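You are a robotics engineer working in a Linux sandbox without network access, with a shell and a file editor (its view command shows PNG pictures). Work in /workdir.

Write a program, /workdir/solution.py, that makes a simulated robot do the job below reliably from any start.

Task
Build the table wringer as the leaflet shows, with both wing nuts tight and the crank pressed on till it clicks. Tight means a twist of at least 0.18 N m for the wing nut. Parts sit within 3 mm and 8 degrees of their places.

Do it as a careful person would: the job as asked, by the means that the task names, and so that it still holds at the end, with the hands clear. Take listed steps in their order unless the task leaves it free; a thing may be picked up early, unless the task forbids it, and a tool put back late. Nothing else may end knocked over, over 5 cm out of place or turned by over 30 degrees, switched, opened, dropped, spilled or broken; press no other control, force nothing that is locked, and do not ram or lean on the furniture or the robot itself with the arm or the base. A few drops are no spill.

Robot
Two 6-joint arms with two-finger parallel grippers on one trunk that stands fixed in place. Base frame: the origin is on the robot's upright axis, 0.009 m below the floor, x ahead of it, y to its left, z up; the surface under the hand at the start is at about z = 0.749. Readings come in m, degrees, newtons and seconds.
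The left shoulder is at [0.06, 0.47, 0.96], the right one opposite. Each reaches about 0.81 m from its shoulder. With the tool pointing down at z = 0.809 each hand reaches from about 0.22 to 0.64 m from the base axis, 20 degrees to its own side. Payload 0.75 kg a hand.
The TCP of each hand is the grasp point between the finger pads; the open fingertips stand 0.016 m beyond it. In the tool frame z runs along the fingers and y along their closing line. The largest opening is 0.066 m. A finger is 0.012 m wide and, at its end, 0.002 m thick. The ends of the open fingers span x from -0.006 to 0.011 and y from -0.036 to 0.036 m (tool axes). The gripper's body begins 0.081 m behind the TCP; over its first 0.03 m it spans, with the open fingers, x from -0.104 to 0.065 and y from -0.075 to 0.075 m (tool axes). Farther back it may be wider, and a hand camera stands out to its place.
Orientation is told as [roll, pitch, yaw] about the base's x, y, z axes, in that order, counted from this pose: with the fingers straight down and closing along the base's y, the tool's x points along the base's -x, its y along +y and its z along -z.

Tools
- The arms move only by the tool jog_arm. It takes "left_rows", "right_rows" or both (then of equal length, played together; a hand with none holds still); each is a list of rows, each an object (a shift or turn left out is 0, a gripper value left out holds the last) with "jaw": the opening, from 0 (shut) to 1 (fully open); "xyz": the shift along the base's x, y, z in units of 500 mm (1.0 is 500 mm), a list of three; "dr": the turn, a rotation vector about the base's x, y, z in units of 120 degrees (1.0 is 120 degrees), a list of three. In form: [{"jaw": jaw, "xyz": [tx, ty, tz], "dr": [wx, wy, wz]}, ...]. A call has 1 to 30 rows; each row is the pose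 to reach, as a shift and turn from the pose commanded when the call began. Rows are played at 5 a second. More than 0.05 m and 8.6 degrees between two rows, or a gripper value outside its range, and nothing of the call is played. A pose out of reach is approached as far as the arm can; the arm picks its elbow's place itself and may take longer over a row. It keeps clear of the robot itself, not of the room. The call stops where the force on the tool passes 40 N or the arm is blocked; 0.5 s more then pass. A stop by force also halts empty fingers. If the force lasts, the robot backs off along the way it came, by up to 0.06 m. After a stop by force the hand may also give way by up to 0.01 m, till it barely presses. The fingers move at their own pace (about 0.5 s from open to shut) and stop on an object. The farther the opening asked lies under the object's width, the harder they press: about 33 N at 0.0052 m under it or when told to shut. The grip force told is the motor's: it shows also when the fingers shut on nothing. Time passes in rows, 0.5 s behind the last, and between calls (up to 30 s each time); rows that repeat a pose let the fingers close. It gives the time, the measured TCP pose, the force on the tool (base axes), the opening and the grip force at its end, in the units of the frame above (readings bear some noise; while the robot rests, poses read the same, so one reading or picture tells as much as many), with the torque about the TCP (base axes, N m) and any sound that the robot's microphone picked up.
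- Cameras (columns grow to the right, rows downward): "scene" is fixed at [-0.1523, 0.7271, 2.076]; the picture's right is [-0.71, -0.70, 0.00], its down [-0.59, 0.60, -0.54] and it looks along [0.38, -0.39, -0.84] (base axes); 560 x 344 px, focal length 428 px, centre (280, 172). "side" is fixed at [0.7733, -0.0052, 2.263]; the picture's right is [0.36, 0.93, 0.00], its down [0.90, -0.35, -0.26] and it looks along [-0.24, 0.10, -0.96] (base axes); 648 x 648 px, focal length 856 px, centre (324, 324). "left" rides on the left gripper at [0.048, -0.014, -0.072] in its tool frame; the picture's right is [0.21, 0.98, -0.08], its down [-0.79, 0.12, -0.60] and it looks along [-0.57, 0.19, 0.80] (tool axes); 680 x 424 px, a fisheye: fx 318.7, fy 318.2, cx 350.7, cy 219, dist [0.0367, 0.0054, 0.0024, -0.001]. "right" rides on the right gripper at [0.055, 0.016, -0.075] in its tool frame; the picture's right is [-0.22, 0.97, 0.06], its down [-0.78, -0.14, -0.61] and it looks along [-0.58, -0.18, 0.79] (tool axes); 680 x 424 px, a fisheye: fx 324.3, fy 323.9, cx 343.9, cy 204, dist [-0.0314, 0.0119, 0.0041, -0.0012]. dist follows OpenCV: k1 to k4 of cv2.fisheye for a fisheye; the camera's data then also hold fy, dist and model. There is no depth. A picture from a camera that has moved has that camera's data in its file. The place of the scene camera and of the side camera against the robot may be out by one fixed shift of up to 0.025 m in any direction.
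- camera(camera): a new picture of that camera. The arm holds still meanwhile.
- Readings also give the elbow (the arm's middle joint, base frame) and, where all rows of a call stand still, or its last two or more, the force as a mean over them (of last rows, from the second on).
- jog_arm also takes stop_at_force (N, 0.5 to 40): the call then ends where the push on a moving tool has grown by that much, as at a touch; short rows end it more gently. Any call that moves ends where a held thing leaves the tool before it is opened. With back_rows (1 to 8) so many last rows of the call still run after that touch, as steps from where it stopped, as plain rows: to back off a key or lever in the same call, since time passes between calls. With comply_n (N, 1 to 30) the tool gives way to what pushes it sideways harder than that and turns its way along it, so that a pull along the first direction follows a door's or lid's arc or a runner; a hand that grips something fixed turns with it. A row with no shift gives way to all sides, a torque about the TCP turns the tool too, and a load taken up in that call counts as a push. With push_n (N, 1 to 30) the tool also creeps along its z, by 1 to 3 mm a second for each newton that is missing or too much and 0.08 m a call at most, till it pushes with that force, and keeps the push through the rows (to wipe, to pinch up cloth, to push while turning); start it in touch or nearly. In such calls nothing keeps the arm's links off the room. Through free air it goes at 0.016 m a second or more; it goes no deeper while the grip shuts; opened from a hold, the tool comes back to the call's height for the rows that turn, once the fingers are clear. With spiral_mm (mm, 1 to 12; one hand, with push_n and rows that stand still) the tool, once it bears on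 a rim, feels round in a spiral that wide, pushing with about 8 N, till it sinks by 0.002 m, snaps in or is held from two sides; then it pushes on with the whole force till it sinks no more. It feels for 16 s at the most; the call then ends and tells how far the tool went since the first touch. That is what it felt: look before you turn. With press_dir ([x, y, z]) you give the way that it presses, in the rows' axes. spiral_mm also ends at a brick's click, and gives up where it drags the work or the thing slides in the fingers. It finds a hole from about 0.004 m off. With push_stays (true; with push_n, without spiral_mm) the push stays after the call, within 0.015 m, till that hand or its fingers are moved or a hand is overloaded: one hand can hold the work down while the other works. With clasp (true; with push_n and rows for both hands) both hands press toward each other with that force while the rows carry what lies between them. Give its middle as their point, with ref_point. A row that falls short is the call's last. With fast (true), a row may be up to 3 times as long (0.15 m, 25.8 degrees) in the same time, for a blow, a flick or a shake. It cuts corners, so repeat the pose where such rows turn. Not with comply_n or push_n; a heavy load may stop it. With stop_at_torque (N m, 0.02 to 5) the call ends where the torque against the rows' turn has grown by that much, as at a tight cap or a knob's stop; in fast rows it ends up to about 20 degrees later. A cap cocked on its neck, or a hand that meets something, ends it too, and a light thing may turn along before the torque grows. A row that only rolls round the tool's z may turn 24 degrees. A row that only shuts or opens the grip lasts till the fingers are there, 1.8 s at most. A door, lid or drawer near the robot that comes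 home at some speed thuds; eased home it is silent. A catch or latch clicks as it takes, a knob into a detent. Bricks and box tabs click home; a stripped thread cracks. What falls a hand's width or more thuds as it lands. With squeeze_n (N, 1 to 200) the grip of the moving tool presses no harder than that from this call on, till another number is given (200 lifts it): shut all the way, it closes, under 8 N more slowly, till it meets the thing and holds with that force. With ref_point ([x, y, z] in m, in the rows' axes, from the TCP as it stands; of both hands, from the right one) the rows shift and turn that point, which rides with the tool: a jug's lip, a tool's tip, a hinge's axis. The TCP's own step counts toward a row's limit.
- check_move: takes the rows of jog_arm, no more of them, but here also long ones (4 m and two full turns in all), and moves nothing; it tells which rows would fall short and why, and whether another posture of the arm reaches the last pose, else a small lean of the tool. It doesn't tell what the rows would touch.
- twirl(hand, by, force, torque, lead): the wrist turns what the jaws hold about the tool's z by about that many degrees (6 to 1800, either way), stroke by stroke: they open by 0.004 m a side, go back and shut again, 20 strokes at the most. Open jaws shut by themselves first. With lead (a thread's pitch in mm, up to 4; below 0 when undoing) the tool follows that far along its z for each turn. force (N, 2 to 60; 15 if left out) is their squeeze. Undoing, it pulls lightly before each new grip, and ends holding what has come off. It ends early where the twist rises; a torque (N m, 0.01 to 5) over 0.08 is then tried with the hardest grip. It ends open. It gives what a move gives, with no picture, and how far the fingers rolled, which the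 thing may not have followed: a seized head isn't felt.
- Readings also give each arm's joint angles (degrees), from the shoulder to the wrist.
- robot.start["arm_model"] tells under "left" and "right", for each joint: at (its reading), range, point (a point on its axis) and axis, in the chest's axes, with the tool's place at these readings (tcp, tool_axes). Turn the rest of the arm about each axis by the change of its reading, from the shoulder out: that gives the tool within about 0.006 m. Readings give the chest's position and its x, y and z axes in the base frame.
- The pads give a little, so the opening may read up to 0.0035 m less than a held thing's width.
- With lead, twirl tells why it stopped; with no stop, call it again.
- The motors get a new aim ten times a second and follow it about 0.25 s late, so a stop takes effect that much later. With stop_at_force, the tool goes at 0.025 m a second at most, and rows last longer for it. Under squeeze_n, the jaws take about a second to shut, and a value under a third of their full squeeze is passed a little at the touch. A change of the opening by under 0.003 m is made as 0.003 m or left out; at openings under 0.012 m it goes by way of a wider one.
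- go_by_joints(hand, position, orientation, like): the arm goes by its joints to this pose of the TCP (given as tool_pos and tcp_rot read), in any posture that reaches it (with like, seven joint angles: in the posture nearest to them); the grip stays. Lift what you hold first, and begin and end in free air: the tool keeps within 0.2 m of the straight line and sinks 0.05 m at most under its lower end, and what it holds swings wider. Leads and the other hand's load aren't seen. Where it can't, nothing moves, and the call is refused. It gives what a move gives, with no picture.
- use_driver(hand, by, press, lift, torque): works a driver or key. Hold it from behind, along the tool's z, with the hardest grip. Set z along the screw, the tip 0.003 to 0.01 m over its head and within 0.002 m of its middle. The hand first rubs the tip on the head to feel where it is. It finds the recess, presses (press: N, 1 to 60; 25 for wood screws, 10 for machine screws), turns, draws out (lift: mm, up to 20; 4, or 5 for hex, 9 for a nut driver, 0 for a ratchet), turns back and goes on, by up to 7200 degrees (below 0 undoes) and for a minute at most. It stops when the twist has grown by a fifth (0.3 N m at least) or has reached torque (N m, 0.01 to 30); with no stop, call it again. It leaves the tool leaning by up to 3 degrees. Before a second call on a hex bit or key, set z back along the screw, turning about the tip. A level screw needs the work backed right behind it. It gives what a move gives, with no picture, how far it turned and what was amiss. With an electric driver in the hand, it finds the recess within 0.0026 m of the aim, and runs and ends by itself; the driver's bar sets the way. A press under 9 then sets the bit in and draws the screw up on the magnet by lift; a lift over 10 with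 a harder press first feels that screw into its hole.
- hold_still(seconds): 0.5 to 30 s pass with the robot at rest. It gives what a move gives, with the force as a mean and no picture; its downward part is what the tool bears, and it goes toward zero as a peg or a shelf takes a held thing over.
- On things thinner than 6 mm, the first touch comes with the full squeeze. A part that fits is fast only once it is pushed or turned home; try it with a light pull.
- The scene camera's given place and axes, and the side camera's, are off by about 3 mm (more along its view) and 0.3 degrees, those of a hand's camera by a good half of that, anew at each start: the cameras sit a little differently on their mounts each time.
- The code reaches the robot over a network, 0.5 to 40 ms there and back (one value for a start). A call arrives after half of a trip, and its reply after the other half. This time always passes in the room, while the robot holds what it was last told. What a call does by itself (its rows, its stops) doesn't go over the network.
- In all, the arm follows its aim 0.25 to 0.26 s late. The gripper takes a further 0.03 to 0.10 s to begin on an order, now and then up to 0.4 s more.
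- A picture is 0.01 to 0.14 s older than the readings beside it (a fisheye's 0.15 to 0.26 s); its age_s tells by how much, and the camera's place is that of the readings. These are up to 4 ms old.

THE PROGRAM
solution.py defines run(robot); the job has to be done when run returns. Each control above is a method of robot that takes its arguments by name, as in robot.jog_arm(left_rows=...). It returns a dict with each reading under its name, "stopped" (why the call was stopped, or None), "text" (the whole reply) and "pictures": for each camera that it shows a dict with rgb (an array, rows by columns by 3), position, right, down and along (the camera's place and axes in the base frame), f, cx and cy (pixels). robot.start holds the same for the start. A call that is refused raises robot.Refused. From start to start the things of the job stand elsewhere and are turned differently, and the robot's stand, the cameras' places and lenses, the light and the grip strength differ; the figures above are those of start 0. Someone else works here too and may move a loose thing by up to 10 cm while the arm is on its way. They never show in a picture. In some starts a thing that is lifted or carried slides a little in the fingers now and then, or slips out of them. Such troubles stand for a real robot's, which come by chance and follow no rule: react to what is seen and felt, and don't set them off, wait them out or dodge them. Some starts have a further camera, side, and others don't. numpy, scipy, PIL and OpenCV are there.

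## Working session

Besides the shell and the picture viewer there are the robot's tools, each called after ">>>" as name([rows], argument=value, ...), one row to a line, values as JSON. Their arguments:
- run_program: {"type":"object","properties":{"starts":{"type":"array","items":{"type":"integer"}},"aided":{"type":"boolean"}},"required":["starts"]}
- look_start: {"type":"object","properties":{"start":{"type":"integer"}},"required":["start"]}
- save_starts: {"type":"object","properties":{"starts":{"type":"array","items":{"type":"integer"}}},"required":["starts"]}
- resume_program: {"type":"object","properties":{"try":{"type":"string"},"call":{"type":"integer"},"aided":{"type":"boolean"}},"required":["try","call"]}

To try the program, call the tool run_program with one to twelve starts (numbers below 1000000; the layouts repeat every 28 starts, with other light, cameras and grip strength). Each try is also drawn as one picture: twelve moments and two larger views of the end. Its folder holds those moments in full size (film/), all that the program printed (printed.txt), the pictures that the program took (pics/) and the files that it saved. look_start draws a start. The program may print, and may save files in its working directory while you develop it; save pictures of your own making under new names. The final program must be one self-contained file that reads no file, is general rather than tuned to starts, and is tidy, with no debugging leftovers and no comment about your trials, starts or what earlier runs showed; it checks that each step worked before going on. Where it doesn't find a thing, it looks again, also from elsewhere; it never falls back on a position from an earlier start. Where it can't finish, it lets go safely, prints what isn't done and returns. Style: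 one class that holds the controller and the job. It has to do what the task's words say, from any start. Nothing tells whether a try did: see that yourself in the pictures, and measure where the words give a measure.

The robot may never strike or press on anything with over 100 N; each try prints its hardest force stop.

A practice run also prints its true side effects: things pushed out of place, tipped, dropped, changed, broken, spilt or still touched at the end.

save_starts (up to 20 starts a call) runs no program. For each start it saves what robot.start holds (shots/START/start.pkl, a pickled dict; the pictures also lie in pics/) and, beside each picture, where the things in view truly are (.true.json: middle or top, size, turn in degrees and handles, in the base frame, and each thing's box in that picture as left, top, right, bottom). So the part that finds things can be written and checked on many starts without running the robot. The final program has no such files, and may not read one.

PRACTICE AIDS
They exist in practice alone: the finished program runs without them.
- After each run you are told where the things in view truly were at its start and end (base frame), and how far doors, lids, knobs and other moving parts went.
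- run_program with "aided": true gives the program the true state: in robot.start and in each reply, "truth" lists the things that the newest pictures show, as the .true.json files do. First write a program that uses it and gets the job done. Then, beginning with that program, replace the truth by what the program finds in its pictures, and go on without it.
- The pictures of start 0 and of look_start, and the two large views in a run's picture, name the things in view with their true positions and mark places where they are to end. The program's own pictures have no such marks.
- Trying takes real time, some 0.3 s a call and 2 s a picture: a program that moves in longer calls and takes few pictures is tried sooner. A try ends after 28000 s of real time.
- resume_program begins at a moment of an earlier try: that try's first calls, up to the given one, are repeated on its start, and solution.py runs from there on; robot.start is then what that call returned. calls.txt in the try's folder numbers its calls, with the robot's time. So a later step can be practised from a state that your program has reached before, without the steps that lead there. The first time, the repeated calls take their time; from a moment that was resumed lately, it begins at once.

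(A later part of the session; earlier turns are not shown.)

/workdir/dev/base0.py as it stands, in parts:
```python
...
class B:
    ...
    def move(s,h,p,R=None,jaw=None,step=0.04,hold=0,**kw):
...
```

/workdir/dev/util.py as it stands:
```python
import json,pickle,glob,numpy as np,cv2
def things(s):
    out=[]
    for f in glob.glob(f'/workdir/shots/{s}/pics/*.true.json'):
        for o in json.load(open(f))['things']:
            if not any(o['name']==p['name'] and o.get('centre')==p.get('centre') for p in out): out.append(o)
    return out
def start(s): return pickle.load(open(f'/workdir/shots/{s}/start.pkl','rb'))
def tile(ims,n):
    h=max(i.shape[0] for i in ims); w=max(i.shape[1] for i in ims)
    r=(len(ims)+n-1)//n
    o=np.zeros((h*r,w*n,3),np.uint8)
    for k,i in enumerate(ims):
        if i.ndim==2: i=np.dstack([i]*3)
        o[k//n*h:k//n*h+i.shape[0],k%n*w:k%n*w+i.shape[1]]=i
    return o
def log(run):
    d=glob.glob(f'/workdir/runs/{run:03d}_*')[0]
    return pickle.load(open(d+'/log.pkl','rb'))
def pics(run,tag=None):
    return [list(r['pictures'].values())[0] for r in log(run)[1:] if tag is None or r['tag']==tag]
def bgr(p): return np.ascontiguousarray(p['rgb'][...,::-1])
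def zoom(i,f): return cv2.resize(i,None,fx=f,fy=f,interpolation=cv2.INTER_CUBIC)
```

View /workdir/dev/a.png

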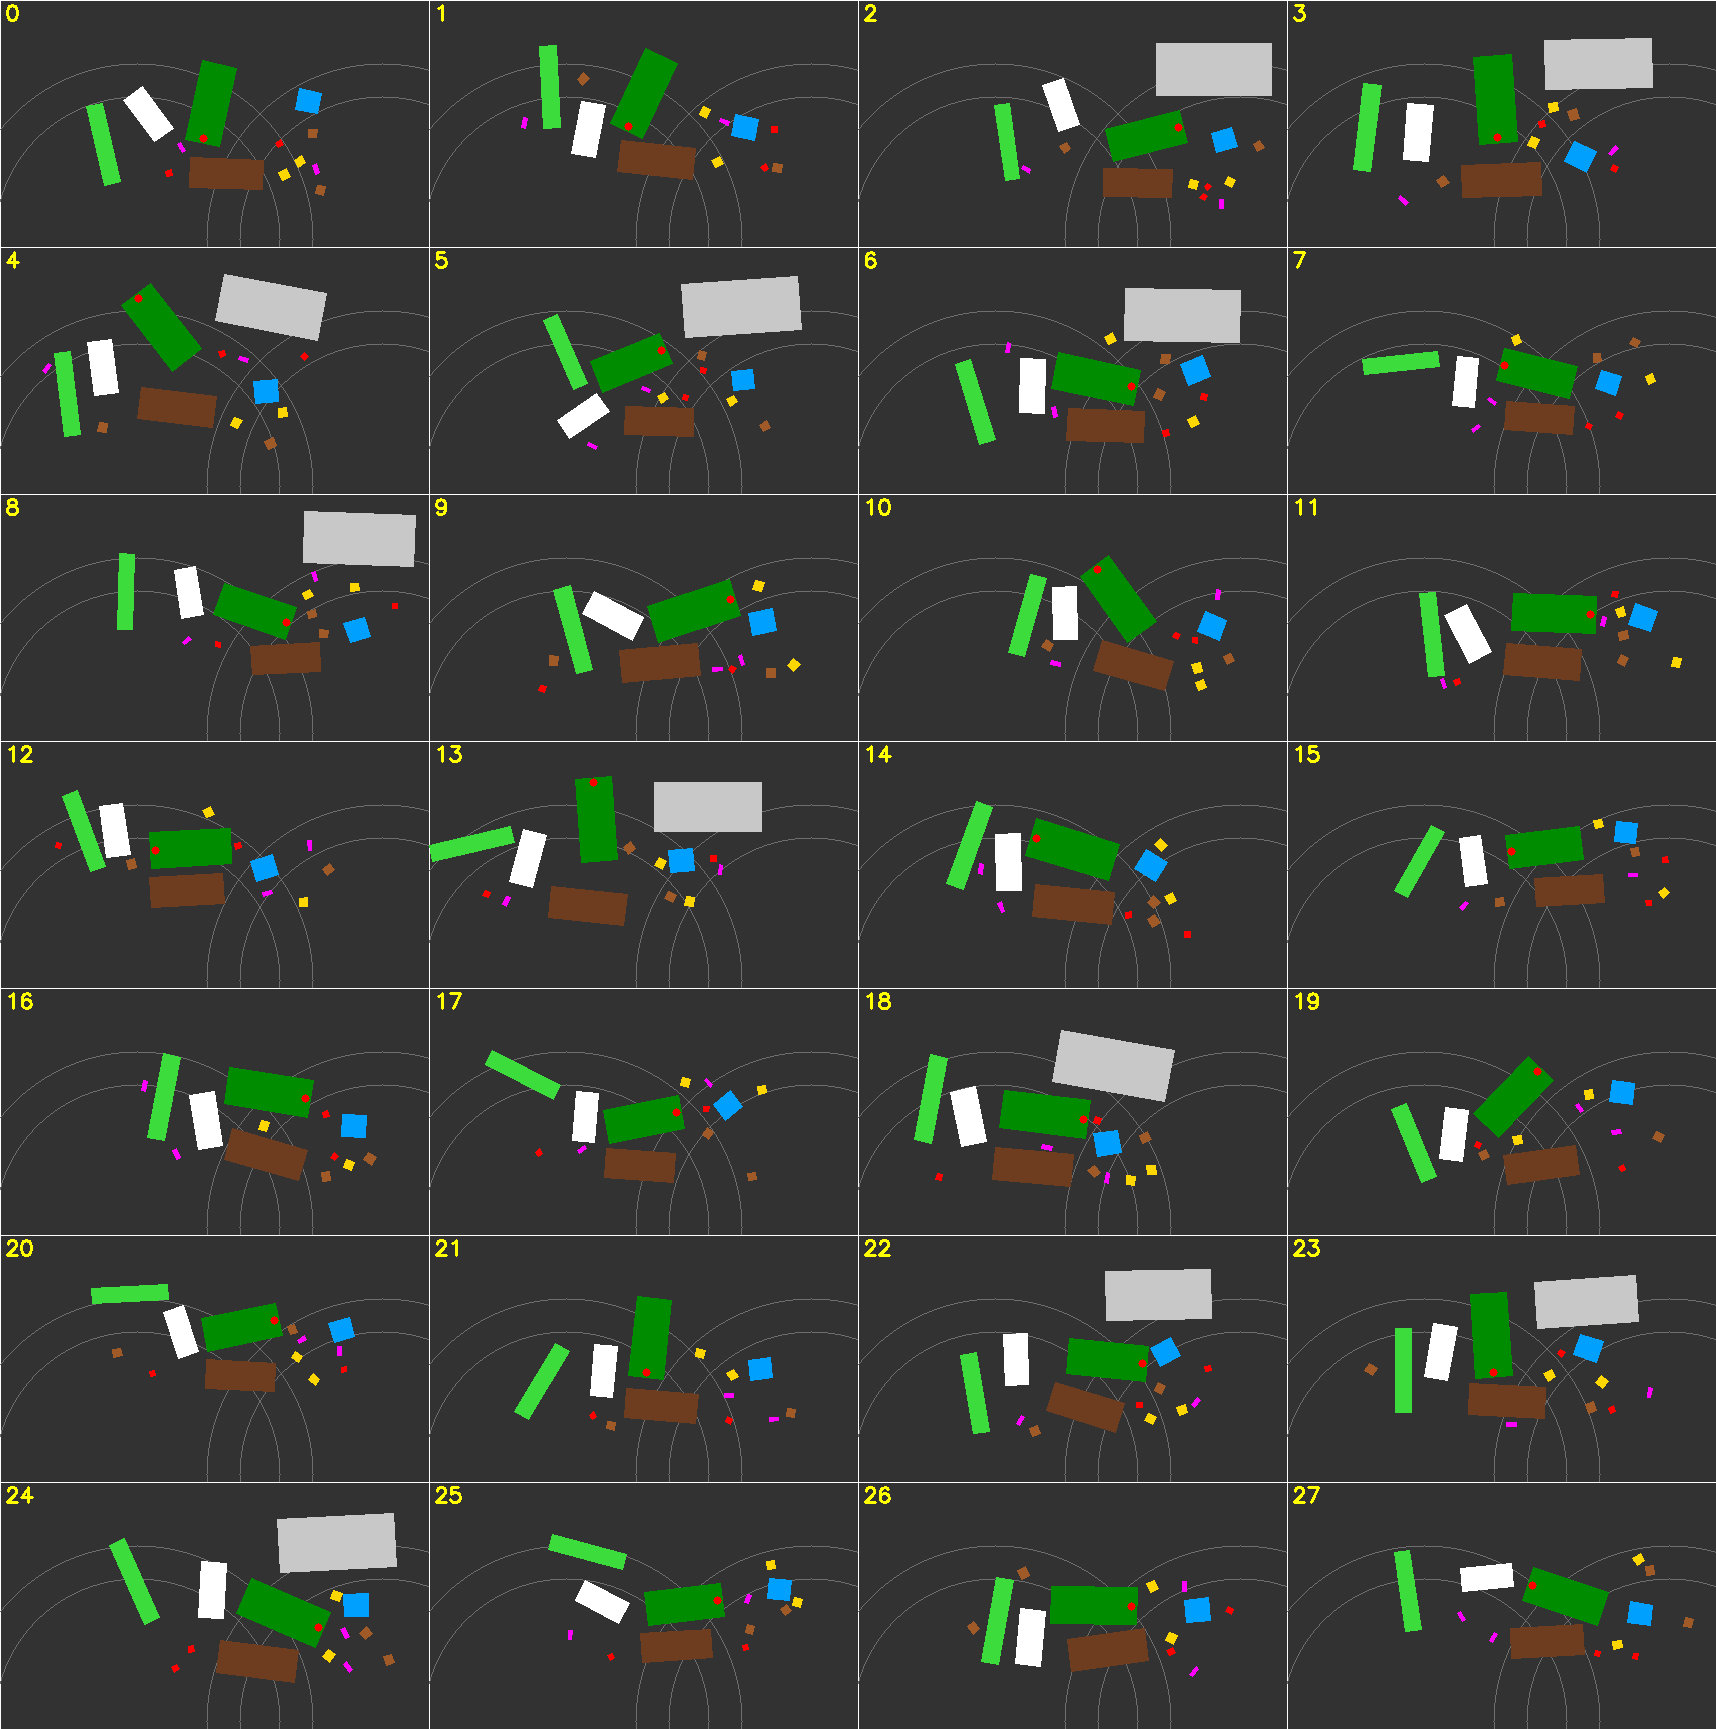

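```bash
cd /workdir
cat > dev/kin.py <<'E'
import time, pickle, sys
import numpy as np, cv2
from scipy.spatial.transform import Rotation as Rot
DOWN = np.diag([-1.0, 1.0, -1.0])
def rz(a): return Rot.from_euler('z', a, degrees=True).as_matrix()
def ry(a): return Rot.from_euler('y', a, degrees=True).as_matrix()
def rx(a): return Rot.from_euler('x', a, degrees=True).as_matrix()
SH={'left':np.array([0.06,0.47,0.96]),'right':np.array([0.06,-0.47,0.96])}
UP,FORE,HAND,BEND=0.3059,0.3,0.1997,11.23
LO=np.array([-175,-104,2,-175,-105,-175.]); HI=np.array([175,70,178,175,126,175.])
def pose(p=(0,0,0),R=np.eye(3)):
    T=np.eye(4); T[:3,:3]=R; T[:3,3]=p; return T
def fk(h,q):
    A=rz(q[0]); e=SH[h]+A@ry(q[1]+BEND)[:,2]*UP; F=A@ry(q[1]+q[2]); w=e+F[:,2]*FORE
    R=F@rz(q[3])@ry(q[4])@rz(q[5]); return pose(w+R[:,2]*HAND,R)
def ik(h,T,near=None):
    w=T[:3,3]-T[:3,2]*HAND-SH[h]; d=np.linalg.norm(w)
    c=(d*d-UP*UP-FORE*FORE)/(2*UP*FORE)
    if abs(c)>0.995: return None
    b=np.arccos(c); a=np.degrees(np.arctan2(w[1],w[0]))
    u=np.degrees(np.arctan2(np.hypot(w[0],w[1]),w[2])-np.arctan2(FORE*np.sin(b),UP+FORE*c))
    s=u-BEND; e=np.degrees(b)+BEND
    M=(rz(a)@ry(s+e)).T@T[:3,:3]
    out=[]
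    for sg in (1,-1):
        p=sg*np.arccos(np.clip(M[2,2],-1,1)); r=np.arctan2(sg*M[1,2],sg*M[0,2]); k=np.arctan2(sg*M[2,1],-sg*M[2,0])
        q=np.array([a,s,e,*np.degrees([r,p,k])])
        if (q>LO+1).all() and (q<HI-1).all(): out.append(q)
    if not out: return None
    return min(out,key=lambda q:abs(q[3]) if near is None else np.abs(q-near).max())
def ori(az,tilt,roll=0): return rz(az)@ry(-tilt)@rz(roll)@DOWN
class B:
    def __init__(s,robot):
        sys.stdout=open('out.txt','w'); np.set_printoptions(suppress=True,linewidth=200)
        s.r=robot; s.last=robot.start; s.cmd={h:s.read(h) for h in SH}; s.log=[]; s.moves=[]
    def read(s,h): return pose(s.last[h+'_tool_pos'], Rot.from_euler('xyz',s.last[h+'_tcp_rot'],degrees=True).as_matrix()@DOWN)
    def q(s,h):
        q=np.delete(s.last[h+'_joint angles'],2); return q*[-1,1,1,-1,1,-1] if h=='left' else q
    def show(s,h,tag=''):
        T=s.read(h); C=s.cmd[h]; qc=ik(h,C,s.q(h))
        print(tag,h[0],'t',s.last['time_s'],'p',T[:3,3],'err',np.round((T-C)[:3,3]*1e3,1),'dq',None if qc is None else np.round(s.q(h)-qc,2),'F',s.last[h+'_ft_force'],'M',s.last[h+'_moment'],'w',s.last[h+'_width'],s.last[h+'_grasp_force'],'q',s.q(h),s.last['stopped'],[l for l in s.last['text'].split('\n') if not l.startswith(('left','right','time','chest'))],flush=True)
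    def play(s,h,Ts,jaw=None,tag='',**kw):
        for i in range(0,len(Ts),20):
            C=s.cmd[h]; part=Ts[i:i+20]
            rows=[dict(xyz=list((T-C)[:3,3]/0.5),dr=list(Rot.from_matrix(T[:3,:3]@C[:3,:3].T).as_rotvec(degrees=True)/120)) for T in part]
            if jaw is not None:
                for r in rows: r['jaw']=jaw
            s.last=s.r.jog_arm(**{h+'_rows':rows},**kw); s.cmd[h]=part[-1]; s.moves.append((h,tag,part[-1],s.last))
            s.show(h,tag)
            if s.last['stopped']: s.cmd[h]=s.read(h); return False
        return True
    def line(s,h,T,step=0.04,hold=0,**kw):
        C=s.cmd[h]; w=Rot.from_matrix(T[:3,:3]@C[:3,:3].T).as_rotvec(); d=(T-C)[:3,3]
        n=int(max(1,np.ceil(max(np.linalg.norm(d)/step,np.degrees(np.linalg.norm(w))/(200*step)))))
        Ts=[pose(C[:3,3]+d*i/n,Rot.from_rotvec(w*i/n).as_matrix()@C[:3,:3]) for i in range(1,n+1)]
        if any(ik(h,t) is None for t in Ts): print('NO IK'); return False
        return s.play(h,Ts+[Ts[-1]]*hold,**kw)
    def joint(s,h,T,hold=1,**kw):
        q0=ik(h,s.cmd[h],s.q(h)); q1=ik(h,T)
        if q1 is None: print('NO IK'); return False
        for n in range(1,200):
            Ts=[fk(h,q0+(q1-q0)*i/n) for i in range(n+1)]
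            if all(np.linalg.norm((a-b)[:3,3])<0.045 and Rot.from_matrix(a[:3,:3]@b[:3,:3].T).magnitude()<0.14 for a,b in zip(Ts,Ts[1:])): break
        return s.play(h,Ts[1:]+[Ts[-1]]*hold,**kw)
    def pic(s,c,tag=''):
        r=s.r.camera(camera=c); r={**s.last,**r}; r['tag']=tag; r['cmd']=dict(s.cmd); s.log.append(r); print('pic',len(s.log)-1,c,tag)
        return r
    def dump(s): pickle.dump([s.r.start]+s.log,open('log.pkl','wb')); pickle.dump(s.moves,open('moves.pkl','wb')); sys.stdout.flush()
    def az(s,h,p): return np.degrees(np.arctan2(p[1]-SH[h][1],p[0]-SH[h][0]))
E
cat dev/kin.py - > solution.py <<'E'
def run(robot):
    b=B(robot); h='left'; Z=0.741; k=1.075
    print(fk(h,b.q(h))-b.read(h))
    b.joint('right',pose([0.3,-0.4,1.08],ori(0,0)))
    F=pose([0.49,0.28,Z],rz(-97))
    for o in robot.start['truth']:
        if 'frame' in o['name']: F=pose([*o['centre'][:2],Z],rz(o['yaw']))
    post=(F@[-0.135*k,0,0.206*k,1])[:3]
    rng=np.random.default_rng(0)
    b.joint(h,pose(post+[0,0,0.1],ori(0,0)))
    for roll in (0,-30,-60,-90,-120,-150,-100,-50,0,40):
        for j in range(3):
            p=post+[rng.uniform(-.1,.03),rng.uniform(-.15,.05),rng.uniform(0.05,0.12)]
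            R=rx(rng.uniform(-15,15))@ori(0,rng.uniform(-15,20),roll)
            if b.joint(h,pose(p,R)): b.pic(h,'cal')
    T0=pose(post+[0,0,0.035],ori(-7,0))
    b.joint(h,pose(post+[0,0,0.08],ori(-7,0)))
    b.line(h,T0,hold=1); b.pic(h,'step')
    for ax in range(3):
        for i,d in enumerate([1,2,3,4,6,8,10,9,8,7,6,4,2,0,-2,-4,0]):
            T=T0.copy(); T[ax,3]+=d*1e-3; b.play(h,[T],tag='s%d %d'%(ax,d))
            if i in (3,6,10,13,15): b.pic(h,'step')
    b.last=robot.hold_still(seconds=3); b.show(h,'hold')
    q0=ik(h,T0)
    for amp in (2,1):
        b.play(h,[fk(h,q0+amp*a*np.array([.5,.5,-.7,1,1,1])) for a in (1,-.85,.7,-.55,.4,-.3,.2,-.1,0,0)],tag='dither'); b.pic(h,'step')
    # near post grip
    g=(F@[-0.135*k,-0.021*k,0.165*k,1])[:3]
    R=ori(-7,20)
    b.line(h,pose(g+[-0.03,0,0.08],R)); b.line(h,pose(g,R),step=0.02); b.pic(h,'drag')
    b.play(h,[b.cmd[h]]*2,jaw=0,tag='grip'); b.pic(h,'drag')
    for i in range(1,5):
        b.line(h,pose(g+[0.004*i,0.012*i,0],R),step=0.01,hold=2,tag='drag'); r=b.pic('side','drag'); print([o for o in r['truth'] if 'frame' in o['name']])
    g=g+[0.016,0.048,0]
    for i in range(1,4):
        b.line(h,pose(g,rz(8*i)@R),step=0.01,hold=2,tag='turn'); r=b.pic('side','drag'); print([o for o in r['truth'] if 'frame' in o['name']])
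    R=rz(10)@R
    b.line(h,pose(g+[0.06,0,0],R),step=0.01,hold=2,tag='side'); r=b.pic('side','drag'); print([o for o in r['truth'] if 'frame' in o['name']])
    g=g+[0.06,0,0]
    for z in (0.015,0.03,0.05,0.03,0):
        b.line(h,pose(g+[0,0,z],R),step=0.01,hold=2,tag='lift'); r=b.pic('scene','drag'); print([o for o in r['truth'] if 'frame' in o['name']])
    b.play(h,[b.cmd[h]]*2,jaw=1); b.line(h,pose(g+[-0.03,0,0.1],R))
    b.dump()
E
```

```text
(no output)
```

>>> run_program(starts=[18], aided=true)

```text
start 18: the program ran to its end; ended at 130 s after 169 calls; force stops 2, the hardest at 40 N; side effects: none; picture: runs/006_start18/film.png
truly, at the start (base frame, m): green wringer frame middle [0.494, 0.28, 0.851], turned -97.0 degrees; white drip pan middle [0.484, 0.575, 0.75], turned -168.0 degrees; wooden bearing block middle [0.274, 0.091, 0.751], turned 131.0 degrees; wooden bearing block middle [0.405, -0.104, 0.751], turned 22.0 degrees; brass pressure block middle [0.24, -0.049, 0.765], turned -94.0 degrees; brass pressure block middle [0.28, -0.129, 0.765], turned 94.0 degrees; red rubber buffer middle [0.471, 0.08, 0.751], turned -109.0 degrees; red rubber buffer middle [0.254, 0.687, 0.751], turned 79.0 degrees; cream drive roller middle [0.345, 0.321, 0.765], turned -32.0 degrees; grey top roller middle [0.251, 0.331, 0.768], turned 175.0 degrees; green top bar middle [0.553, 0.719, 0.748], turned -11.0 degrees; wing nut middle [0.366, 0.272, 0.748], turned 167.0 degrees; wing nut middle [0.25, 0.041, 0.748], turned -97.0 degrees; green wringer crank middle [0.383, 0.041, 0.755], turned 9.0 degrees; wooden roller rest middle [0.291, 0.327, 0.756], turned -95.0 degrees; wringer leaflet middle [0.68, 0.018, 0.879],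 turned -100.0 degrees
truly, at the end (base frame, m): green wringer frame middle [0.513, 0.296, 0.851], turned -105.0 degrees; white drip pan middle [0.484, 0.575, 0.75], turned -168.0 degrees; wooden bearing block middle [0.274, 0.091, 0.751], turned 131.0 degrees; wooden bearing block middle [0.405, -0.104, 0.751], turned 22.0 degrees; brass pressure block middle [0.24, -0.049, 0.765], turned -94.0 degrees; brass pressure block middle [0.28, -0.129, 0.765], turned 94.0 degrees; red rubber buffer middle [0.471, 0.08, 0.751], turned -109.0 degrees; red rubber buffer middle [0.254, 0.687, 0.751], turned 79.0 degrees; cream drive roller middle [0.345, 0.321, 0.765], turned -32.0 degrees; grey top roller middle [0.251, 0.331, 0.768], turned 175.0 degrees; green top bar middle [0.553, 0.719, 0.748], turned -11.0 degrees; wing nut middle [0.366, 0.272, 0.748], turned 167.0 degrees; wing nut middle [0.25, 0.041, 0.748], turned -97.0 degrees; green wringer crank middle [0.383, 0.041, 0.755], turned 9.0 degrees; wooden roller rest middle [0.291, 0.327, 0.756], turned -95.0 degrees
```

```bash
cd /workdir/runs/006_start18; head -4 out.txt; grep -E "^ l" out.txt | sed -E 's/.*(err.*) M .*/\1/' | head -8; grep -E "^(s[012]|hold|dith)" out.txt | sed -E 's/ l t.*(err.*) M .*/ \1/' | tr -s ' '; sed -n '/^grip/,$p' out.txt | grep -v ^pic | sed -E "s/'name.*'centre'//; s/'size': [^]]*\]//; s/ q \[[^]]*\]//;s/ dq \[[^]]*\]//" | tr -s ' '| cut -c1-330
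```

```text
[[ 0.00002681  0.00175278 -0.00170022  0.00022188]
 [ 0.00173766 -0.00000517  0.00109843 -0.0001242 ]
 [ 0.00170403  0.00107116  0.00002285 -0.00014937]
 [ 0.          0.          0.          0.        ]]
err [ 0.3  1.6 -1.9] dq [ 0.21  0.23  0.01 -0.    0.06  0.31] F [-6.6, 0.7, -2.7]
err [  2.4   2.5 -11. ] dq [ 0.23  1.26  0.13  0.5  -0.2   0.26] F [6.4, -1.5, 0.6]
err [-1.7 -2.1 -2.2] dq [-0.19 -0.22  0.65 -0.19 -0.28 -0.26] F [-5.9, 1.1, -3.5]
err [ 2.  -0.6 -7. ] dq [-0.35  0.57  0.34  0.81 -0.56 -0.04] F [-6.5, 2.3, -3.6]
err [ 3.4 -1.8 -9.2] dq [ 0.07  1.17  0.39 -0.69 -0.84 -0.08] F [6.2, -1.2, 1.3]
err [-2.  -3.1 -3. ] dq [-0.34  0.32  0.12 -0.34  0.11  0.07] F [-4.5, 2.0, -1.8]
err [ 0.3  1.1 -8.5] dq [ 0.4   0.9   0.34 -0.45  0.11  0.39] F [-0.3, -0.2, -0.7]
err [-2.6  0.8 -4.4] dq [ 0.41 -0.38  1.23 -0.87 -0.61  0.32] F [-5.2, 1.9, -2.4]
s0 1 err [ 0.9 -0.8 -7.2] dq [-0.1 1.14 -0.29 -0. 0.35 -0. ] F [3.2, -1.0, 1.0]
s0 2 err [-0.2 -0.8 -7.2] dq [-0.12 0.93 0.02 -0. 0.25 -0.02] F [0.4, -0.5, -0.4]
s0 3 err [-1.5 -0.1 -7.3] dq [-0.03 0.73 0.34 -0. 0.14 0.07] F [-2.6, 0.6, -1.5]
s0 4 err [-1.7 -0.2 -6. ] dq [-0.04 0.42 0.46 -0. 0.03 0.06] F [-4.0, -0.3, -2.1]
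s0 6 err [-1.9 -0.3 -2.9] dq [-0.07 0. 0.5 -0. 0. 0.03] F [-5.8, 0.3, -1.5]
s0 8 err [-1.1 -0.2 -0.8] dq [-0.09 0.08 0.04 -0. 0.18 0.11] F [-6.0, 0.9, -2.5]
s0 10 err [-2.2 -0.2 -1.5] dq [-0.12 -0.14 0.5 -0. 0.05 0.08] F [-7.0, 0.9, -1.5]
s0 9 err [-1.2 -0.3 -1.4] dq [-0.1 0.07 0.17 -0. 0.16 0.1 ] F [-0.4, 0.2, 1.2]
s0 8 err [-0.2 -0.3 -1.4] dq [-0.09 0.28 -0.16 -0. 0.28 0.11] F [0.9, 0.2, 0.8]
s0 7 err [ 0.7 -0.3 -1.5] dq [-0.08 0.49 -0.48 -0. 0.39 0.12] F [3.0, -0.8, 2.1]
s0 6 err [ 0.4 -0. -4.2] dq [-0.07 0.7 -0.3 -0. 0.4 0.13] F [5.4, 0.1, 2.0]
s0 4 err [ 0.1 -0. -8.7] dq [-0.04 1.12 -0.04 -0. 0.23 0.16] F [7.4, -0.3, 1.2]
s0 2 err [ 0.3 0.2 -9.8] dq [-0.02 1.33 -0.18 -0. 0.35 0.18] F [7.6, -0.7, 0.7]
s0 0 err [ 0.6 0.4 -8.8] dq [ 0.01 1.24 -0.21 -0. 0.36 0.21] F [8.2, -1.4, 1.9]
s0 -2 err [ 0.8 0.5 -9.2] dq [ 0.04 1.35 -0.33 -0. 0.37 0.24] F [7.3, 0.4, 1.3]
s0 -4 err [ 1.3 0.6 -9.1] dq [ 0.06 1.46 -0.44 -0. 0.48 0.26] F [7.4, -0.4, 1.5]
s0 0 err [-3.1 0.7 -9.5] dq [ 0.01 0.54 0.99 -0. -0.14 0.21] F [-0.3, 0.1, -1.9]
s1 1 err [-3.1 -0.3 -9.5] dq [-0.12 0.57 0.96 -0. -0.13 0.08] F [-1.5, -0.8, -1.9]
s1 2 err [-2.3 0.1 -8.6] dq [-0.04 0.59 0.83 -0. -0.12 0.06] F [-2.2, 0.9, -1.8]
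s1 3 err [-2.1 -0.4 -8.3] dq [-0.07 0.61 0.7 -0. -0.11 0.03] F [-3.1, 0.3, -1.8]
s1 4 err [-1.9 -1. -7.9] dq [-0.19 0.62 0.57 -0. -0.1 0.01] F [-3.1, 0.1, -3.0]
s1 6 err [-1.7 -1.1 -7.1] dq [-0.14 0.66 0.42 -0. 0.12 -0.04] F [-2.2, -0.2, -1.6]
s1 8 err [-1.2 -0.7 -7.3] dq [-0.1 0.7 0.36 -0. 0.14 0. ] F [1.9, -1.0, -1.7]
s1 10 err [-1.1 -0.7 -7.2] dq [-0.15 0.73 0.31 -0. 0.16 -0.05] F [1.8, -0.4, 0.2]
s1 9 err [-1.1 0.2 -7.2] dq [-0.02 0.71 0.34 -0. 0.15 0.08] F [2.7, -0.4, 0.0]
s1 8 err [-1.1 1.2 -7.2] dq [ 0.1 0.7 0.36 -0. 0.14 0.2 ] F [1.7, -0.9, 1.0]
s1 7 err [-1.1 2.2 -7.2] dq [ 0.23 0.68 0.39 -0. 0.13 0.33] F [1.1, -0.9, 0.3]
s1 6 err [-1.2 2.2 -7.1] dq [ 0.26 0.66 0.42 -0. 0.12 0.36] F [-1.8, 0.5, -1.4]
s1 4 err [-1.4 1.2 -7. ] dq [ 0.11 0.62 0.47 -0. 0.1 0.21] F [-1.0, -0.1, -1.7]
s1 2 err [-1.5 2.4 -7. ] dq [ 0.26 0.59 0.53 -0. 0.08 0.36] F [-0.6, 0.4, -1.6]
s1 0 err [-1.9 1.1 -7.1] dq [ 0.11 0.54 0.59 -0. 0.06 0.21] F [-2.8, 0.6, -2.5]
s1 -2 err [-2. 1.8 -7. ] dq [ 0.16 0.5 0.66 -0. 0.04 0.26] F [-4.4, 0.0, -1.8]
s1 -4 err [-2. 2.3 -7. ] dq [ 0.21 0.46 0.73 -0. 0.02 0.31] F [-3.2, 0.5, -1.9]
s1 0 err [-1.6 -1.8 -6.5] dq [-0.29 0.54 0.49 -0. 0.06 -0.19] F [-2.9, 1.1, -1.4]
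s2 1 err [-1.3 -1.7 -5.8] dq [-0.29 0.56 0.26 -0. 0.08 -0.09] F [-4.2, 0.5, -2.1]
s2 2 err [-1.6 -1.5 -6.4] dq [-0.29 0.58 0.42 -0. 0.1 -0.09] F [-4.0, 0.1, -3.1]
s2 3 err [-1.6 -1.3 -7.1] dq [-0.19 0.6 0.39 -0. 0.01 0.01] F [-3.3, 0.2, -1.8]
s2 4 err [-1.3 -0.4 -6.8] dq [-0.09 0.61 0.46 -0. -0.07 0.01] F [-3.2, -1.5, -2.3]
s2 6 err [-0.7 -0.4 -7. ] dq [-0.09 0.64 0.39 -0. -0.14 0.11] F [-4.4, 0.6, -2.5]
s2 8 err [-0.9 -0.4 -7.4] dq [-0.09 0.67 0.44 -0. -0.11 0.11] F [-4.2, 0.2, -2.8]
s2 10 err [-0.3 0.2 -6.7] dq [ 0.01 0.7 0.28 -0. -0.08 0.11] F [-4.7, 0.4, -2.2]
s2 9 err [-0.3 0.2 -5.6] dq [ 0.01 0.68 0.11 -0. 0.11 0.11] F [-1.1, -0.3, -1.2]
s2 8 err [-0.3 0.2 -4.7] dq [ 0.01 0.67 -0.06 -0. 0.29 0.11] F [-1.0, 0.7, -0.6]
s2 7 err [-0.3 0.2 -3.6] dq [ 0.01 0.66 -0.24 -0. 0.48 0.11] F [2.7, 0.5, 0.1]
s2 6 err [ 0.1 -0. -2.9] dq [ 0.01 0.64 -0.41 -0. 0.56 0.11] F [1.9, -0.4, 0.0]
s2 4 err [ 1.1 -0.2 -1.3] dq [ 0.01 0.61 -0.64 -0. 0.53 0.11] F [3.5, -0.1, 1.5]
s2 2 err [ 0.5 0.1 -2.2] dq [ 0.01 0.58 -0.48 -0. 0.5 0.11] F [3.6, -0.2, 1.9]
s2 0 err [ 0.7 0.3 -2.2] dq [ 0.01 0.54 -0.41 -0. 0.36 0.11] F [4.4, -0.8, 2.2]
s2 -2 err [ 0.5 -0. -2.9] dq [ 0.01 0.51 -0.23 -0. 0.22 0.11] F [4.1, -0.3, 0.6]
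s2 -4 err [ 0.4 -0.1 -2.3] dq [ 0.01 0.47 -0.25 -0. 0.29 0.11] F [3.7, -0.8, 1.7]
s2 0 err [-0.3 0.2 -6.3] dq [ 0.01 0.54 0.39 -0. -0.24 0.11] F [-2.2, 0.4, -0.9]
hold err [-0.4 0.2 -6.3] dq [ 0.01 0.54 0.39 -0. -0.24 0.11] F [-0.8, -0.6, -0.6]
dither err [-1.2 0.5 -7.3] dq [ 0.01 0.54 0.59 0.1 -0.24 -0.09] F [2.3, 0.2, -1.3]
dither err [ 0. 1. -6.6] dq [ 0.11 0.54 0.39 -0. -0.34 0.11] F [2.5, 0.1, 0.4]
grip l t 105.9 p [0.4877 0.4246 0.9202] err [-1.6 -2.2 1.8] F [-2.6, 0.4, 7.4] M [0.17, -0.1, -0.07] w 0.0217 33.0 None []
drag l t 107.3 p [0.4879 0.4254 0.9199] err [ -5.4 -13.4 1.5] F [-6.7, -5.1, 3.1] M [0.56, -0.1, 0.05] w 0.0216 33.3 None []
[{: [0.494, 0.28, 0.851], , 'yaw': -97.0, 'tilt': 0, 'foot_top_z': [0.741, 0.962]}]
drag l t 108.7 p [0.488 0.426 0.9195] err [ -9.3 -24.8 1.1] F [-14.0, -5.3, 7.1] M [0.38, -0.13, 0.14] w 0.0218 33.6 None []
[{: [0.494, 0.28, 0.851], , 'yaw': -97.0, 'tilt': 0, 'foot_top_z': [0.741, 0.962]}]
drag l t 110.0 p [0.4886 0.4268 0.9188] err [-12.7 -36. 0.4] F [-22.5, -10.2, 12.8] M [0.33, 0.0, 0.15] w 0.022 32.6 None []
[{: [0.494, 0.28, 0.851], , 'yaw': -97.0, 'tilt': 0, 'foot_top_z': [0.741, 0.962]}]
drag l t 111.4 p [0.4895 0.4276 0.9178] err [-15.8 -47.2 -0.6] F [-26.7, -13.2, 13.1] M [0.18, 0.11, 0.2] w 0.0222 33.0 None []
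[{: [0.494, 0.28, 0.851], , 'yaw': -97.0, 'tilt': 0, 'foot_top_z': [0.741, 0.962]}]
turn l t 113.2 p [0.4912 0.4268 0.9174] err [-14.1 -48. -1. ] F [-22.2, -14.4, 12.4] M [0.12, 0.39, -0.44] w 0.0221 33.0 None []
[{: [0.494, 0.28, 0.851], , 'yaw': -97.0, 'tilt': 0, 'foot_top_z': [0.741, 0.962]}]
turn l t 115.0 p [0.4926 0.4253 0.9175] err [-12.7 -49.5 -0.9] F [-20.8, -13.6, 9.2] M [-0.33, 0.21, -0.65] w 0.0236 33.4 None []
[{: [0.494, 0.28, 0.851], , 'yaw': -97.0, 'tilt': 0, 'foot_top_z': [0.741, 0.962]}]
turn l t 117.0 p [0.5016 0.426 0.9206] err [ -3.7 -48.8 2.2] F [-4.2, -15.8, 2.3] M [-1.3, -0.24, -0.37] w 0.0241 32.6 None []
[{: [0.494, 0.28, 0.851], , 'yaw': -97.0, 'tilt': 0, 'foot_top_z': [0.741, 0.962]}]
side l t 118.4 p [0.513 0.4275 0.9194] err [-52.3 -47.3 1. ] F [-4.7, 1.6, 7.4] M [0.06, 0.33, -0.1] w 0.0166 33.2 stopped in row 5 (left hand): the force on the tool passed its limit at 40 N (the readings are from after the stop); the commanded pose is now the measured one ['stops so far: 1, the hardest at 40 N', 'stopped in ro
[{: [0.494, 0.281, 0.851], , 'yaw': -97.0, 'tilt': 0, 'foot_top_z': [0.741, 0.962]}]
lift l t 121.0 p [0.5515 0.4342 0.9199] err [-13.8 -40.6 -13.5] F [-23.6, -8.0, -5.2] M [0.44, -0.19, -0.04] w 0.0162 32.9 None ['stops so far: 1, the hardest at 40 N']
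[{: [0.513, 0.291, 0.851], , 'yaw': -105.0, 'tilt': 0, 'foot_top_z': [0.741, 0.962]}]
lift l t 122.4 p [0.5528 0.4348 0.9205] err [-12.5 -40. -27.9] F [-11.9, -10.2, -24.6] M [0.6, -0.69, -0.08] w 0.0162 32.8 None ['stops so far: 1, the hardest at 40 N']
[{: [0.514, 0.292, 0.851], , 'yaw': -105.0, 'tilt': 0, 'foot_top_z': [0.741, 0.962]}]
lift l t 123.6 p [0.554 0.4403 0.9305] err [-11.3 -34.5 -37.9] F [3.4, 0.1, 3.4] M [0.12, 0.16, -0.04] w 0.0 25.2 stopped in row 4 (left hand): the force on the tool passed its limit at 40 N (the readings are from after the stop); the commanded pose is now the measured one ['stops so far: 2, the hardest at 40 N', 'stopped in row
[{: [0.513, 0.296, 0.851], , 'yaw': -105.0, 'tilt': 0, 'foot_top_z': [0.741, 0.962]}]
lift l t 125.6 p [0.5592 0.4713 0.9343] err [ -6.1 -3.5 -14.1] F [-2.9, 0.2, -1.8] M [-0.04, 0.11, 0.01] w 0.0 25.4 None ['stops so far: 2, the hardest at 40 N']
[{: [0.513, 0.296, 0.851], , 'yaw': -105.0, 'tilt': 0, 'foot_top_z': [0.741, 0.962]}]
lift l t 127.3 p [0.5627 0.4716 0.9171] err [-2.6 -3.2 -1.3] F [2.0, 0.0, 2.1] M [-0.02, 0.16, 0.0] w 0.0 25.2 None ['stops so far: 2, the hardest at 40 N']
[{: [0.513, 0.296, 0.851], , 'yaw': -105.0, 'tilt': 0, 'foot_top_z': [0.741, 0.962]}]
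 l t 128.7 p [0.5623 0.488 0.9164] err [-3. 13.2 -2. ] F [0.1, 4.0, 2.3] M [-0.13, 0.02, -0.01] w 0.0652 0.0 None ['stops so far: 2, the hardest at 40 N']
 l t 129.8 p [0.5324 0.4746 0.9969] err [ -2.9 -0.2 -21.5] F [0.7, -0.2, -2.5] M [0.04, -0.15, -0.01] w 0.0657 0.0 None ['stops so far: 2, the hardest at 40 N']
```

```bash
cd /workdir; cat dev/kin.py - > solution.py <<'E'
def run(robot):
    b=B(robot); h='left'
    def fr(): return [o for o in b.last['truth'] if 'frame' in o['name']][0]
    o=fr(); k=o['size'][0]/0.31; Z=o['foot_top_z'][0]
    b.joint('right',pose([0.3,-0.4,1.08],ori(0,0)))
    F=pose([*o['centre'][:2],Z],rz(o['yaw']))
    g=(F@[-0.135*k,-0.02*k,0.135*k,1])[:3]
    R=ori(o['yaw']-90,0)
    b.joint(h,pose(g+[0,0,0.14],R)); b.pic(h); b.line(h,pose(g,R),step=0.02); b.pic(h)
    b.play(h,[b.cmd[h]]*2,jaw=0,tag='grip')
    def ramp(d,n,tag):
        T0=b.cmd[h].copy(); p0=b.read(h)[:3,3]; c0=np.array(fr()['centre'])
        for i in range(1,n+1):
            T=T0.copy(); T[:3,3]+=np.array(d)*i*1e-3
            ok=b.play(h,[T]*3); o=fr()
            print('>>',tag,i,np.round((b.read(h)[:3,3]-p0)*1e3,1),b.last[h+'_ft_force'],b.last[h+'_width'],o['centre'],o['yaw'],o['foot_top_z'][1],ok)
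            if not ok or np.linalg.norm(o['centre']-c0)>0.008: break
        T=T0.copy(); T[:3,3]=(pose([*o['centre'][:2],Z],rz(o['yaw']))@[-0.135*k,-0.02*k,0.135*k,1])[:3]
        b.line(h,T,step=0.01)
    ramp([0,0,8],10,'lift')
    ramp([-6,0,0],12,'pull')
    ramp([-6,0,4],12,'pullup')
    ramp([0,15,2],12,'lat')
    b.play(h,[b.cmd[h]]*2,jaw=1); T=b.cmd[h].copy(); T[2,3]+=0.12; b.line(h,T)
    b.dump()
E
```

```text
(no output)
```

>>> run_program(starts=[13], aided=true)

```text
start 13: the program ran to its end; ended at 39 s after 31 calls; force stops 0; side effects: none; picture: runs/007_start13/film.png
truly, at the start (base frame, m): green wringer frame middle [0.678, 0.356, 0.855], turned 4.0 degrees; white drip pan middle [0.529, 0.62, 0.758], turned -15.0 degrees; wooden bearing block middle [0.569, 0.228, 0.759], turned 38.0 degrees; wooden bearing block middle [0.38, 0.072, 0.759], turned -30.0 degrees; brass pressure block middle [0.361, -0.003, 0.772], turned 83.0 degrees; brass pressure block middle [0.509, 0.108, 0.772], turned 151.0 degrees; red rubber buffer middle [0.527, -0.093, 0.758], turned 90.0 degrees; red rubber buffer middle [0.392, 0.778, 0.758], turned 158.0 degrees; cream drive roller middle [0.305, 0.369, 0.772], turned -4.0 degrees; grey top roller middle [0.383, 0.374, 0.775], turned -6.0 degrees; green top bar middle [0.583, 0.836, 0.756], turned -77.0 degrees; wing nut middle [0.363, 0.702, 0.756], turned 65.0 degrees; wing nut middle [0.485, -0.121, 0.756], turned 84.0 degrees; green wringer crank middle [0.521, 0.028, 0.762], turned 5.0 degrees; wooden roller rest middle [0.347, 0.39, 0.763], turned -96.0 degrees; wringer leaflet middle [0.726, -0.073, 0.879], turned -90.0 degrees
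truly, at the end (base frame, m): green wringer frame middle [0.637, 0.376, 0.855], turned -6.0 degrees; white drip pan middle [0.529, 0.62, 0.758], turned -15.0 degrees; wooden bearing block middle [0.569, 0.228, 0.759], turned 38.0 degrees; wooden bearing block middle [0.38, 0.072, 0.759], turned -30.0 degrees; brass pressure block middle [0.361, -0.003, 0.772], turned 83.0 degrees; brass pressure block middle [0.509, 0.108, 0.772], turned 151.0 degrees; red rubber buffer middle [0.527, -0.093, 0.758], turned 90.0 degrees; red rubber buffer middle [0.392, 0.778, 0.758], turned 158.0 degrees; cream drive roller middle [0.305, 0.369, 0.772], turned -4.0 degrees; grey top roller middle [0.383, 0.374, 0.775], turned -6.0 degrees; green top bar middle [0.583, 0.836, 0.756], turned -77.0 degrees; wing nut middle [0.363, 0.702, 0.756], turned 65.0 degrees; wing nut middle [0.485, -0.121, 0.756], turned 84.0 degrees; green wringer crank middle [0.521, 0.028, 0.762], turned 5.0 degrees; wooden roller rest middle [0.347, 0.39, 0.763], turned -96.0 degrees; pink conditioner flask middle [0.469, -0.707, 0.819], turned -94.0 degrees
```

```bash
cd /workdir/runs/007_start13; grep -E "^(>>|NO|grip)" out.txt | cut -c1-200| tr -s ' '; grep -o "stopped in row[^(]*([^(]*" out.txt | uniq
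```

```text
grip l t 9.3 p [0.5407 0.3247 0.8905] err [ 1.1 -0.8 2.3] dq [ 0.27 0.46 -1.31 -0.9 1.36 0.37] F [-2.2, -0.4, -0.1] M [-0.02, -0.6, 0.05] w 0.0207 33.4 q [-16.5 33.8 72.8 -0.9 73.9 69.6] Non
>> lift 1 [-0.3 0. 0.3] [4.3, -2.4, -10.1] 0.0207 [0.678, 0.356, 0.855] 4.0 0.962 True
>> lift 2 [-2.9 3.6 1. ] [2.7, 0.1, -17.8] 0.0209 [0.676, 0.358, 0.855] 3.0 0.962 True
>> lift 3 [-5.2 9.3 1.4] [-3.2, 2.2, -22.5] 0.0211 [0.674, 0.361, 0.856] 2.0 0.963 True
>> lift 4 [-4. 10.3 6.4] [0.4, 4.0, -25.4] 0.0211 [0.675, 0.362, 0.858] 2.0 0.967 True
>> lift 5 [-4.4 11.2 10.7] [2.3, 1.3, -25.8] 0.0209 [0.674, 0.362, 0.86] 1.0 0.972 True
>> pull 1 [-0.4 0.1 0. ] [10.1, -3.6, 8.0] 0.0207 [0.671, 0.361, 0.855] 2.0 0.962 True
>> pull 2 [-0.8 0. 0. ] [21.3, -6.2, 4.8] 0.0207 [0.671, 0.361, 0.855] 2.0 0.962 True
>> pull 3 [-3.1 0.5 -0.2] [29.9, -6.9, 1.3] 0.0209 [0.669, 0.361, 0.855] 1.0 0.962 True
>> pull 4 [-8.6 2.5 -0.5] [30.5, -6.4, 0.6] 0.0209 [0.664, 0.362, 0.855] 1.0 0.962 True
>> pull 5 [-14.3 4.1 -0.7] [30.3, -5.4, -0.2] 0.0209 [0.659, 0.362, 0.855] 0.0 0.962 True
>> pullup 1 [-0.2 0. 0. ] [17.9, -4.0, 2.1] 0.0209 [0.658, 0.362, 0.855] 0.0 0.962 True
>> pullup 2 [-1.4 0.4 0.1] [28.2, -7.8, -4.7] 0.0207 [0.658, 0.362, 0.855] 0.0 0.962 True
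>> pullup 3 [-7.5 2.5 0.2] [26.4, -5.5, -9.1] 0.0209 [0.651, 0.363, 0.855] 0.0 0.962 True
>> pullup 4 [-15.3 4.6 0.3] [24.8, -4.4, -10.7] 0.0209 [0.644, 0.364, 0.855] -1.0 0.962 True
>> lat 1 [-0.1 0.2 -0.1] [11.3, -6.3, 3.4] 0.0209 [0.644, 0.364, 0.855] -1.0 0.962 True
>> lat 2 [-0.4 0.5 -0.2] [16.2, -12.0, 0.8] 0.0207 [0.644, 0.364, 0.855] -1.0 0.962 True
>> lat 3 [-2.5 5.7 -0.5] [14.7, -15.2, -1.5] 0.0205 [0.642, 0.366, 0.855] -2.0 0.962 True
>> lat 4 [-4.9 15.4 -1. ] [8.2, -15.2, -1.8] 0.0207 [0.64, 0.37, 0.855] -3.0 0.962 True
>> lat 5 [-7.9 29.9 -2.1] [4.7, -13.7, -5.0] 0.0214 [0.637, 0.376, 0.855] -6.0 0.962 True
```

```bash
cd /workdir
mkdir -p src; cat > src/a_geom.py <<'E'
"""Builds the table wringer with two soft arms, guided by the hand cameras."""
from types import SimpleNamespace as Record

import cv2
import numpy as np
from scipy.spatial import ConvexHull
from scipy.spatial.transform import Rotation

MM = 1e-3


# ---------------------------------------------------------------- rigid motions

def spin(vector):
    """Pose that turns about a rotation vector given in radians."""
    out = np.eye(4)
    out[:3, :3] = cv2.Rodrigues(np.asarray(vector, float))[0]
    return out


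def plane_turn(degrees, i, j):
    out = np.eye(4)
    c, s = np.cos(np.radians(degrees)), np.sin(np.radians(degrees))
    out[i, i], out[i, j], out[j, i], out[j, j] = c, -s, s, c
    return out


def rx(degrees):
    return plane_turn(degrees, 1, 2)


def ry(degrees):
    return plane_turn(degrees, 2, 0)


def rz(degrees):
    return plane_turn(degrees, 0, 1)


def shift(x=0.0, y=0.0, z=0.0):
    out = np.eye(4)
    out[:3, 3] = x, y, z
    return out


def inv(pose):
    out = np.eye(4)
    out[:3, :3] = pose[:3, :3].T
    out[:3, 3] = -pose[:3, 3] @ pose[:3, :3]
    return out


def apply(pose, points):
    return np.asarray(points) @ pose[:3, :3].T + pose[:3, 3]


def nudge(step):
    """Pose from six numbers: a shift and a rotation vector."""
    out = spin(step[3:])
    out[:3, 3] = step[:3]
    return out


def gap(pose, origin):
    """Shift and rotation vector, in the outer axes, that lead from origin to pose."""
    turn = Rotation.from_matrix(pose[:3, :3] @ origin[:3, :3].T).as_rotvec()
    return np.concatenate([pose[:3, 3] - origin[:3, 3], turn])


def moved(origin, step):
    """The pose that lies a gap away from origin."""
    out = spin(step[3:]) @ origin
    out[:3, 3] = origin[:3, 3] + step[:3]
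    return out


def norm(vector):
    return np.linalg.norm(vector, axis=-1)


def unit(vector):
    vector = np.asarray(vector, float)
    return vector / (norm(vector)[..., None] + 1e-12)


def heading(vector):
    return float(np.degrees(np.arctan2(vector[1], vector[0])))


def wrap(degrees, period=360.0):
    return (degrees + period / 2) % period - period / 2


def angle(a, b):
    return float(np.degrees(np.arccos(np.clip(unit(a) @ unit(b), -1, 1))))


# ---------------------------------------------------------------- cameras

def project(lens, points):
    """Pixels of points given in the camera's frame."""
    x, y, z = points[..., 0], points[..., 1], points[..., 2]
    if lens.dist is None:
        gain = 1 / np.maximum(z, 1e-6)
    else:
        r = np.hypot(x, y) + 1e-12
        t = np.arctan2(r, z)
        t2, k = np.minimum(t * t, 2.0), lens.dist
        gain = t * (1 + t2 * (k[0] + t2 * (k[1] + t2 * (k[2] + t2 * k[3])))) / r
    return np.stack([lens.cx + lens.fx * x * gain, lens.cy + lens.fy * y * gain], -1)


def rays(lens, pixels):
    """Unit rays, in the camera's frame, through pixels."""
    pixels = np.asarray(pixels, float)
    x, y = (pixels[..., 0] - lens.cx) / lens.fx, (pixels[..., 1] - lens.cy) / lens.fy
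    if lens.dist is None:
        return unit(np.stack([x, y, np.ones_like(x)], -1))
    r = np.hypot(x, y) + 1e-12
    t, k = r, lens.dist
    for _ in range(6):
        t2 = t * t
        t = r / (1 + t2 * (k[0] + t2 * (k[1] + t2 * (k[2] + t2 * k[3]))))
    return np.stack([np.sin(t) * x / r, np.sin(t) * y / r, np.cos(t)], -1)


def camera_of(picture):
    """Lens and pose of the camera that took a picture."""
    lens = Record(fx=picture["f"], fy=picture.get("fy", picture["f"]), cx=picture["cx"] - 0.5,
                  cy=picture["cy"] - 0.5, dist=picture.get("dist"))
    u, _, vt = np.linalg.svd(np.column_stack([picture[k] for k in ("right", "down", "along")]))
    pose = shift(*picture["position"])
    pose[:3, :3] = u @ vt
    return lens, pose


E
cd dev; python3 -c "
from util import *
P=pics(6,'cal'); print(len(P))
ims=[bgr(p) for p in P[6:18:2]]
cv2.imwrite('a.png',tile(ims,3))
P=pics(5,'frameR')
g=lambda i:(255*(i/255.)**.6).astype(np.uint8)
cv2.imwrite('b.png',tile([zoom(g(bgr(P[4])[160:424,310:470]),4),zoom(g(bgr(P[8])[120:384,290:450]),4),zoom(g(bgr(P[6])[140:404,330:490]),4)],3))
"
```

```text
30
```

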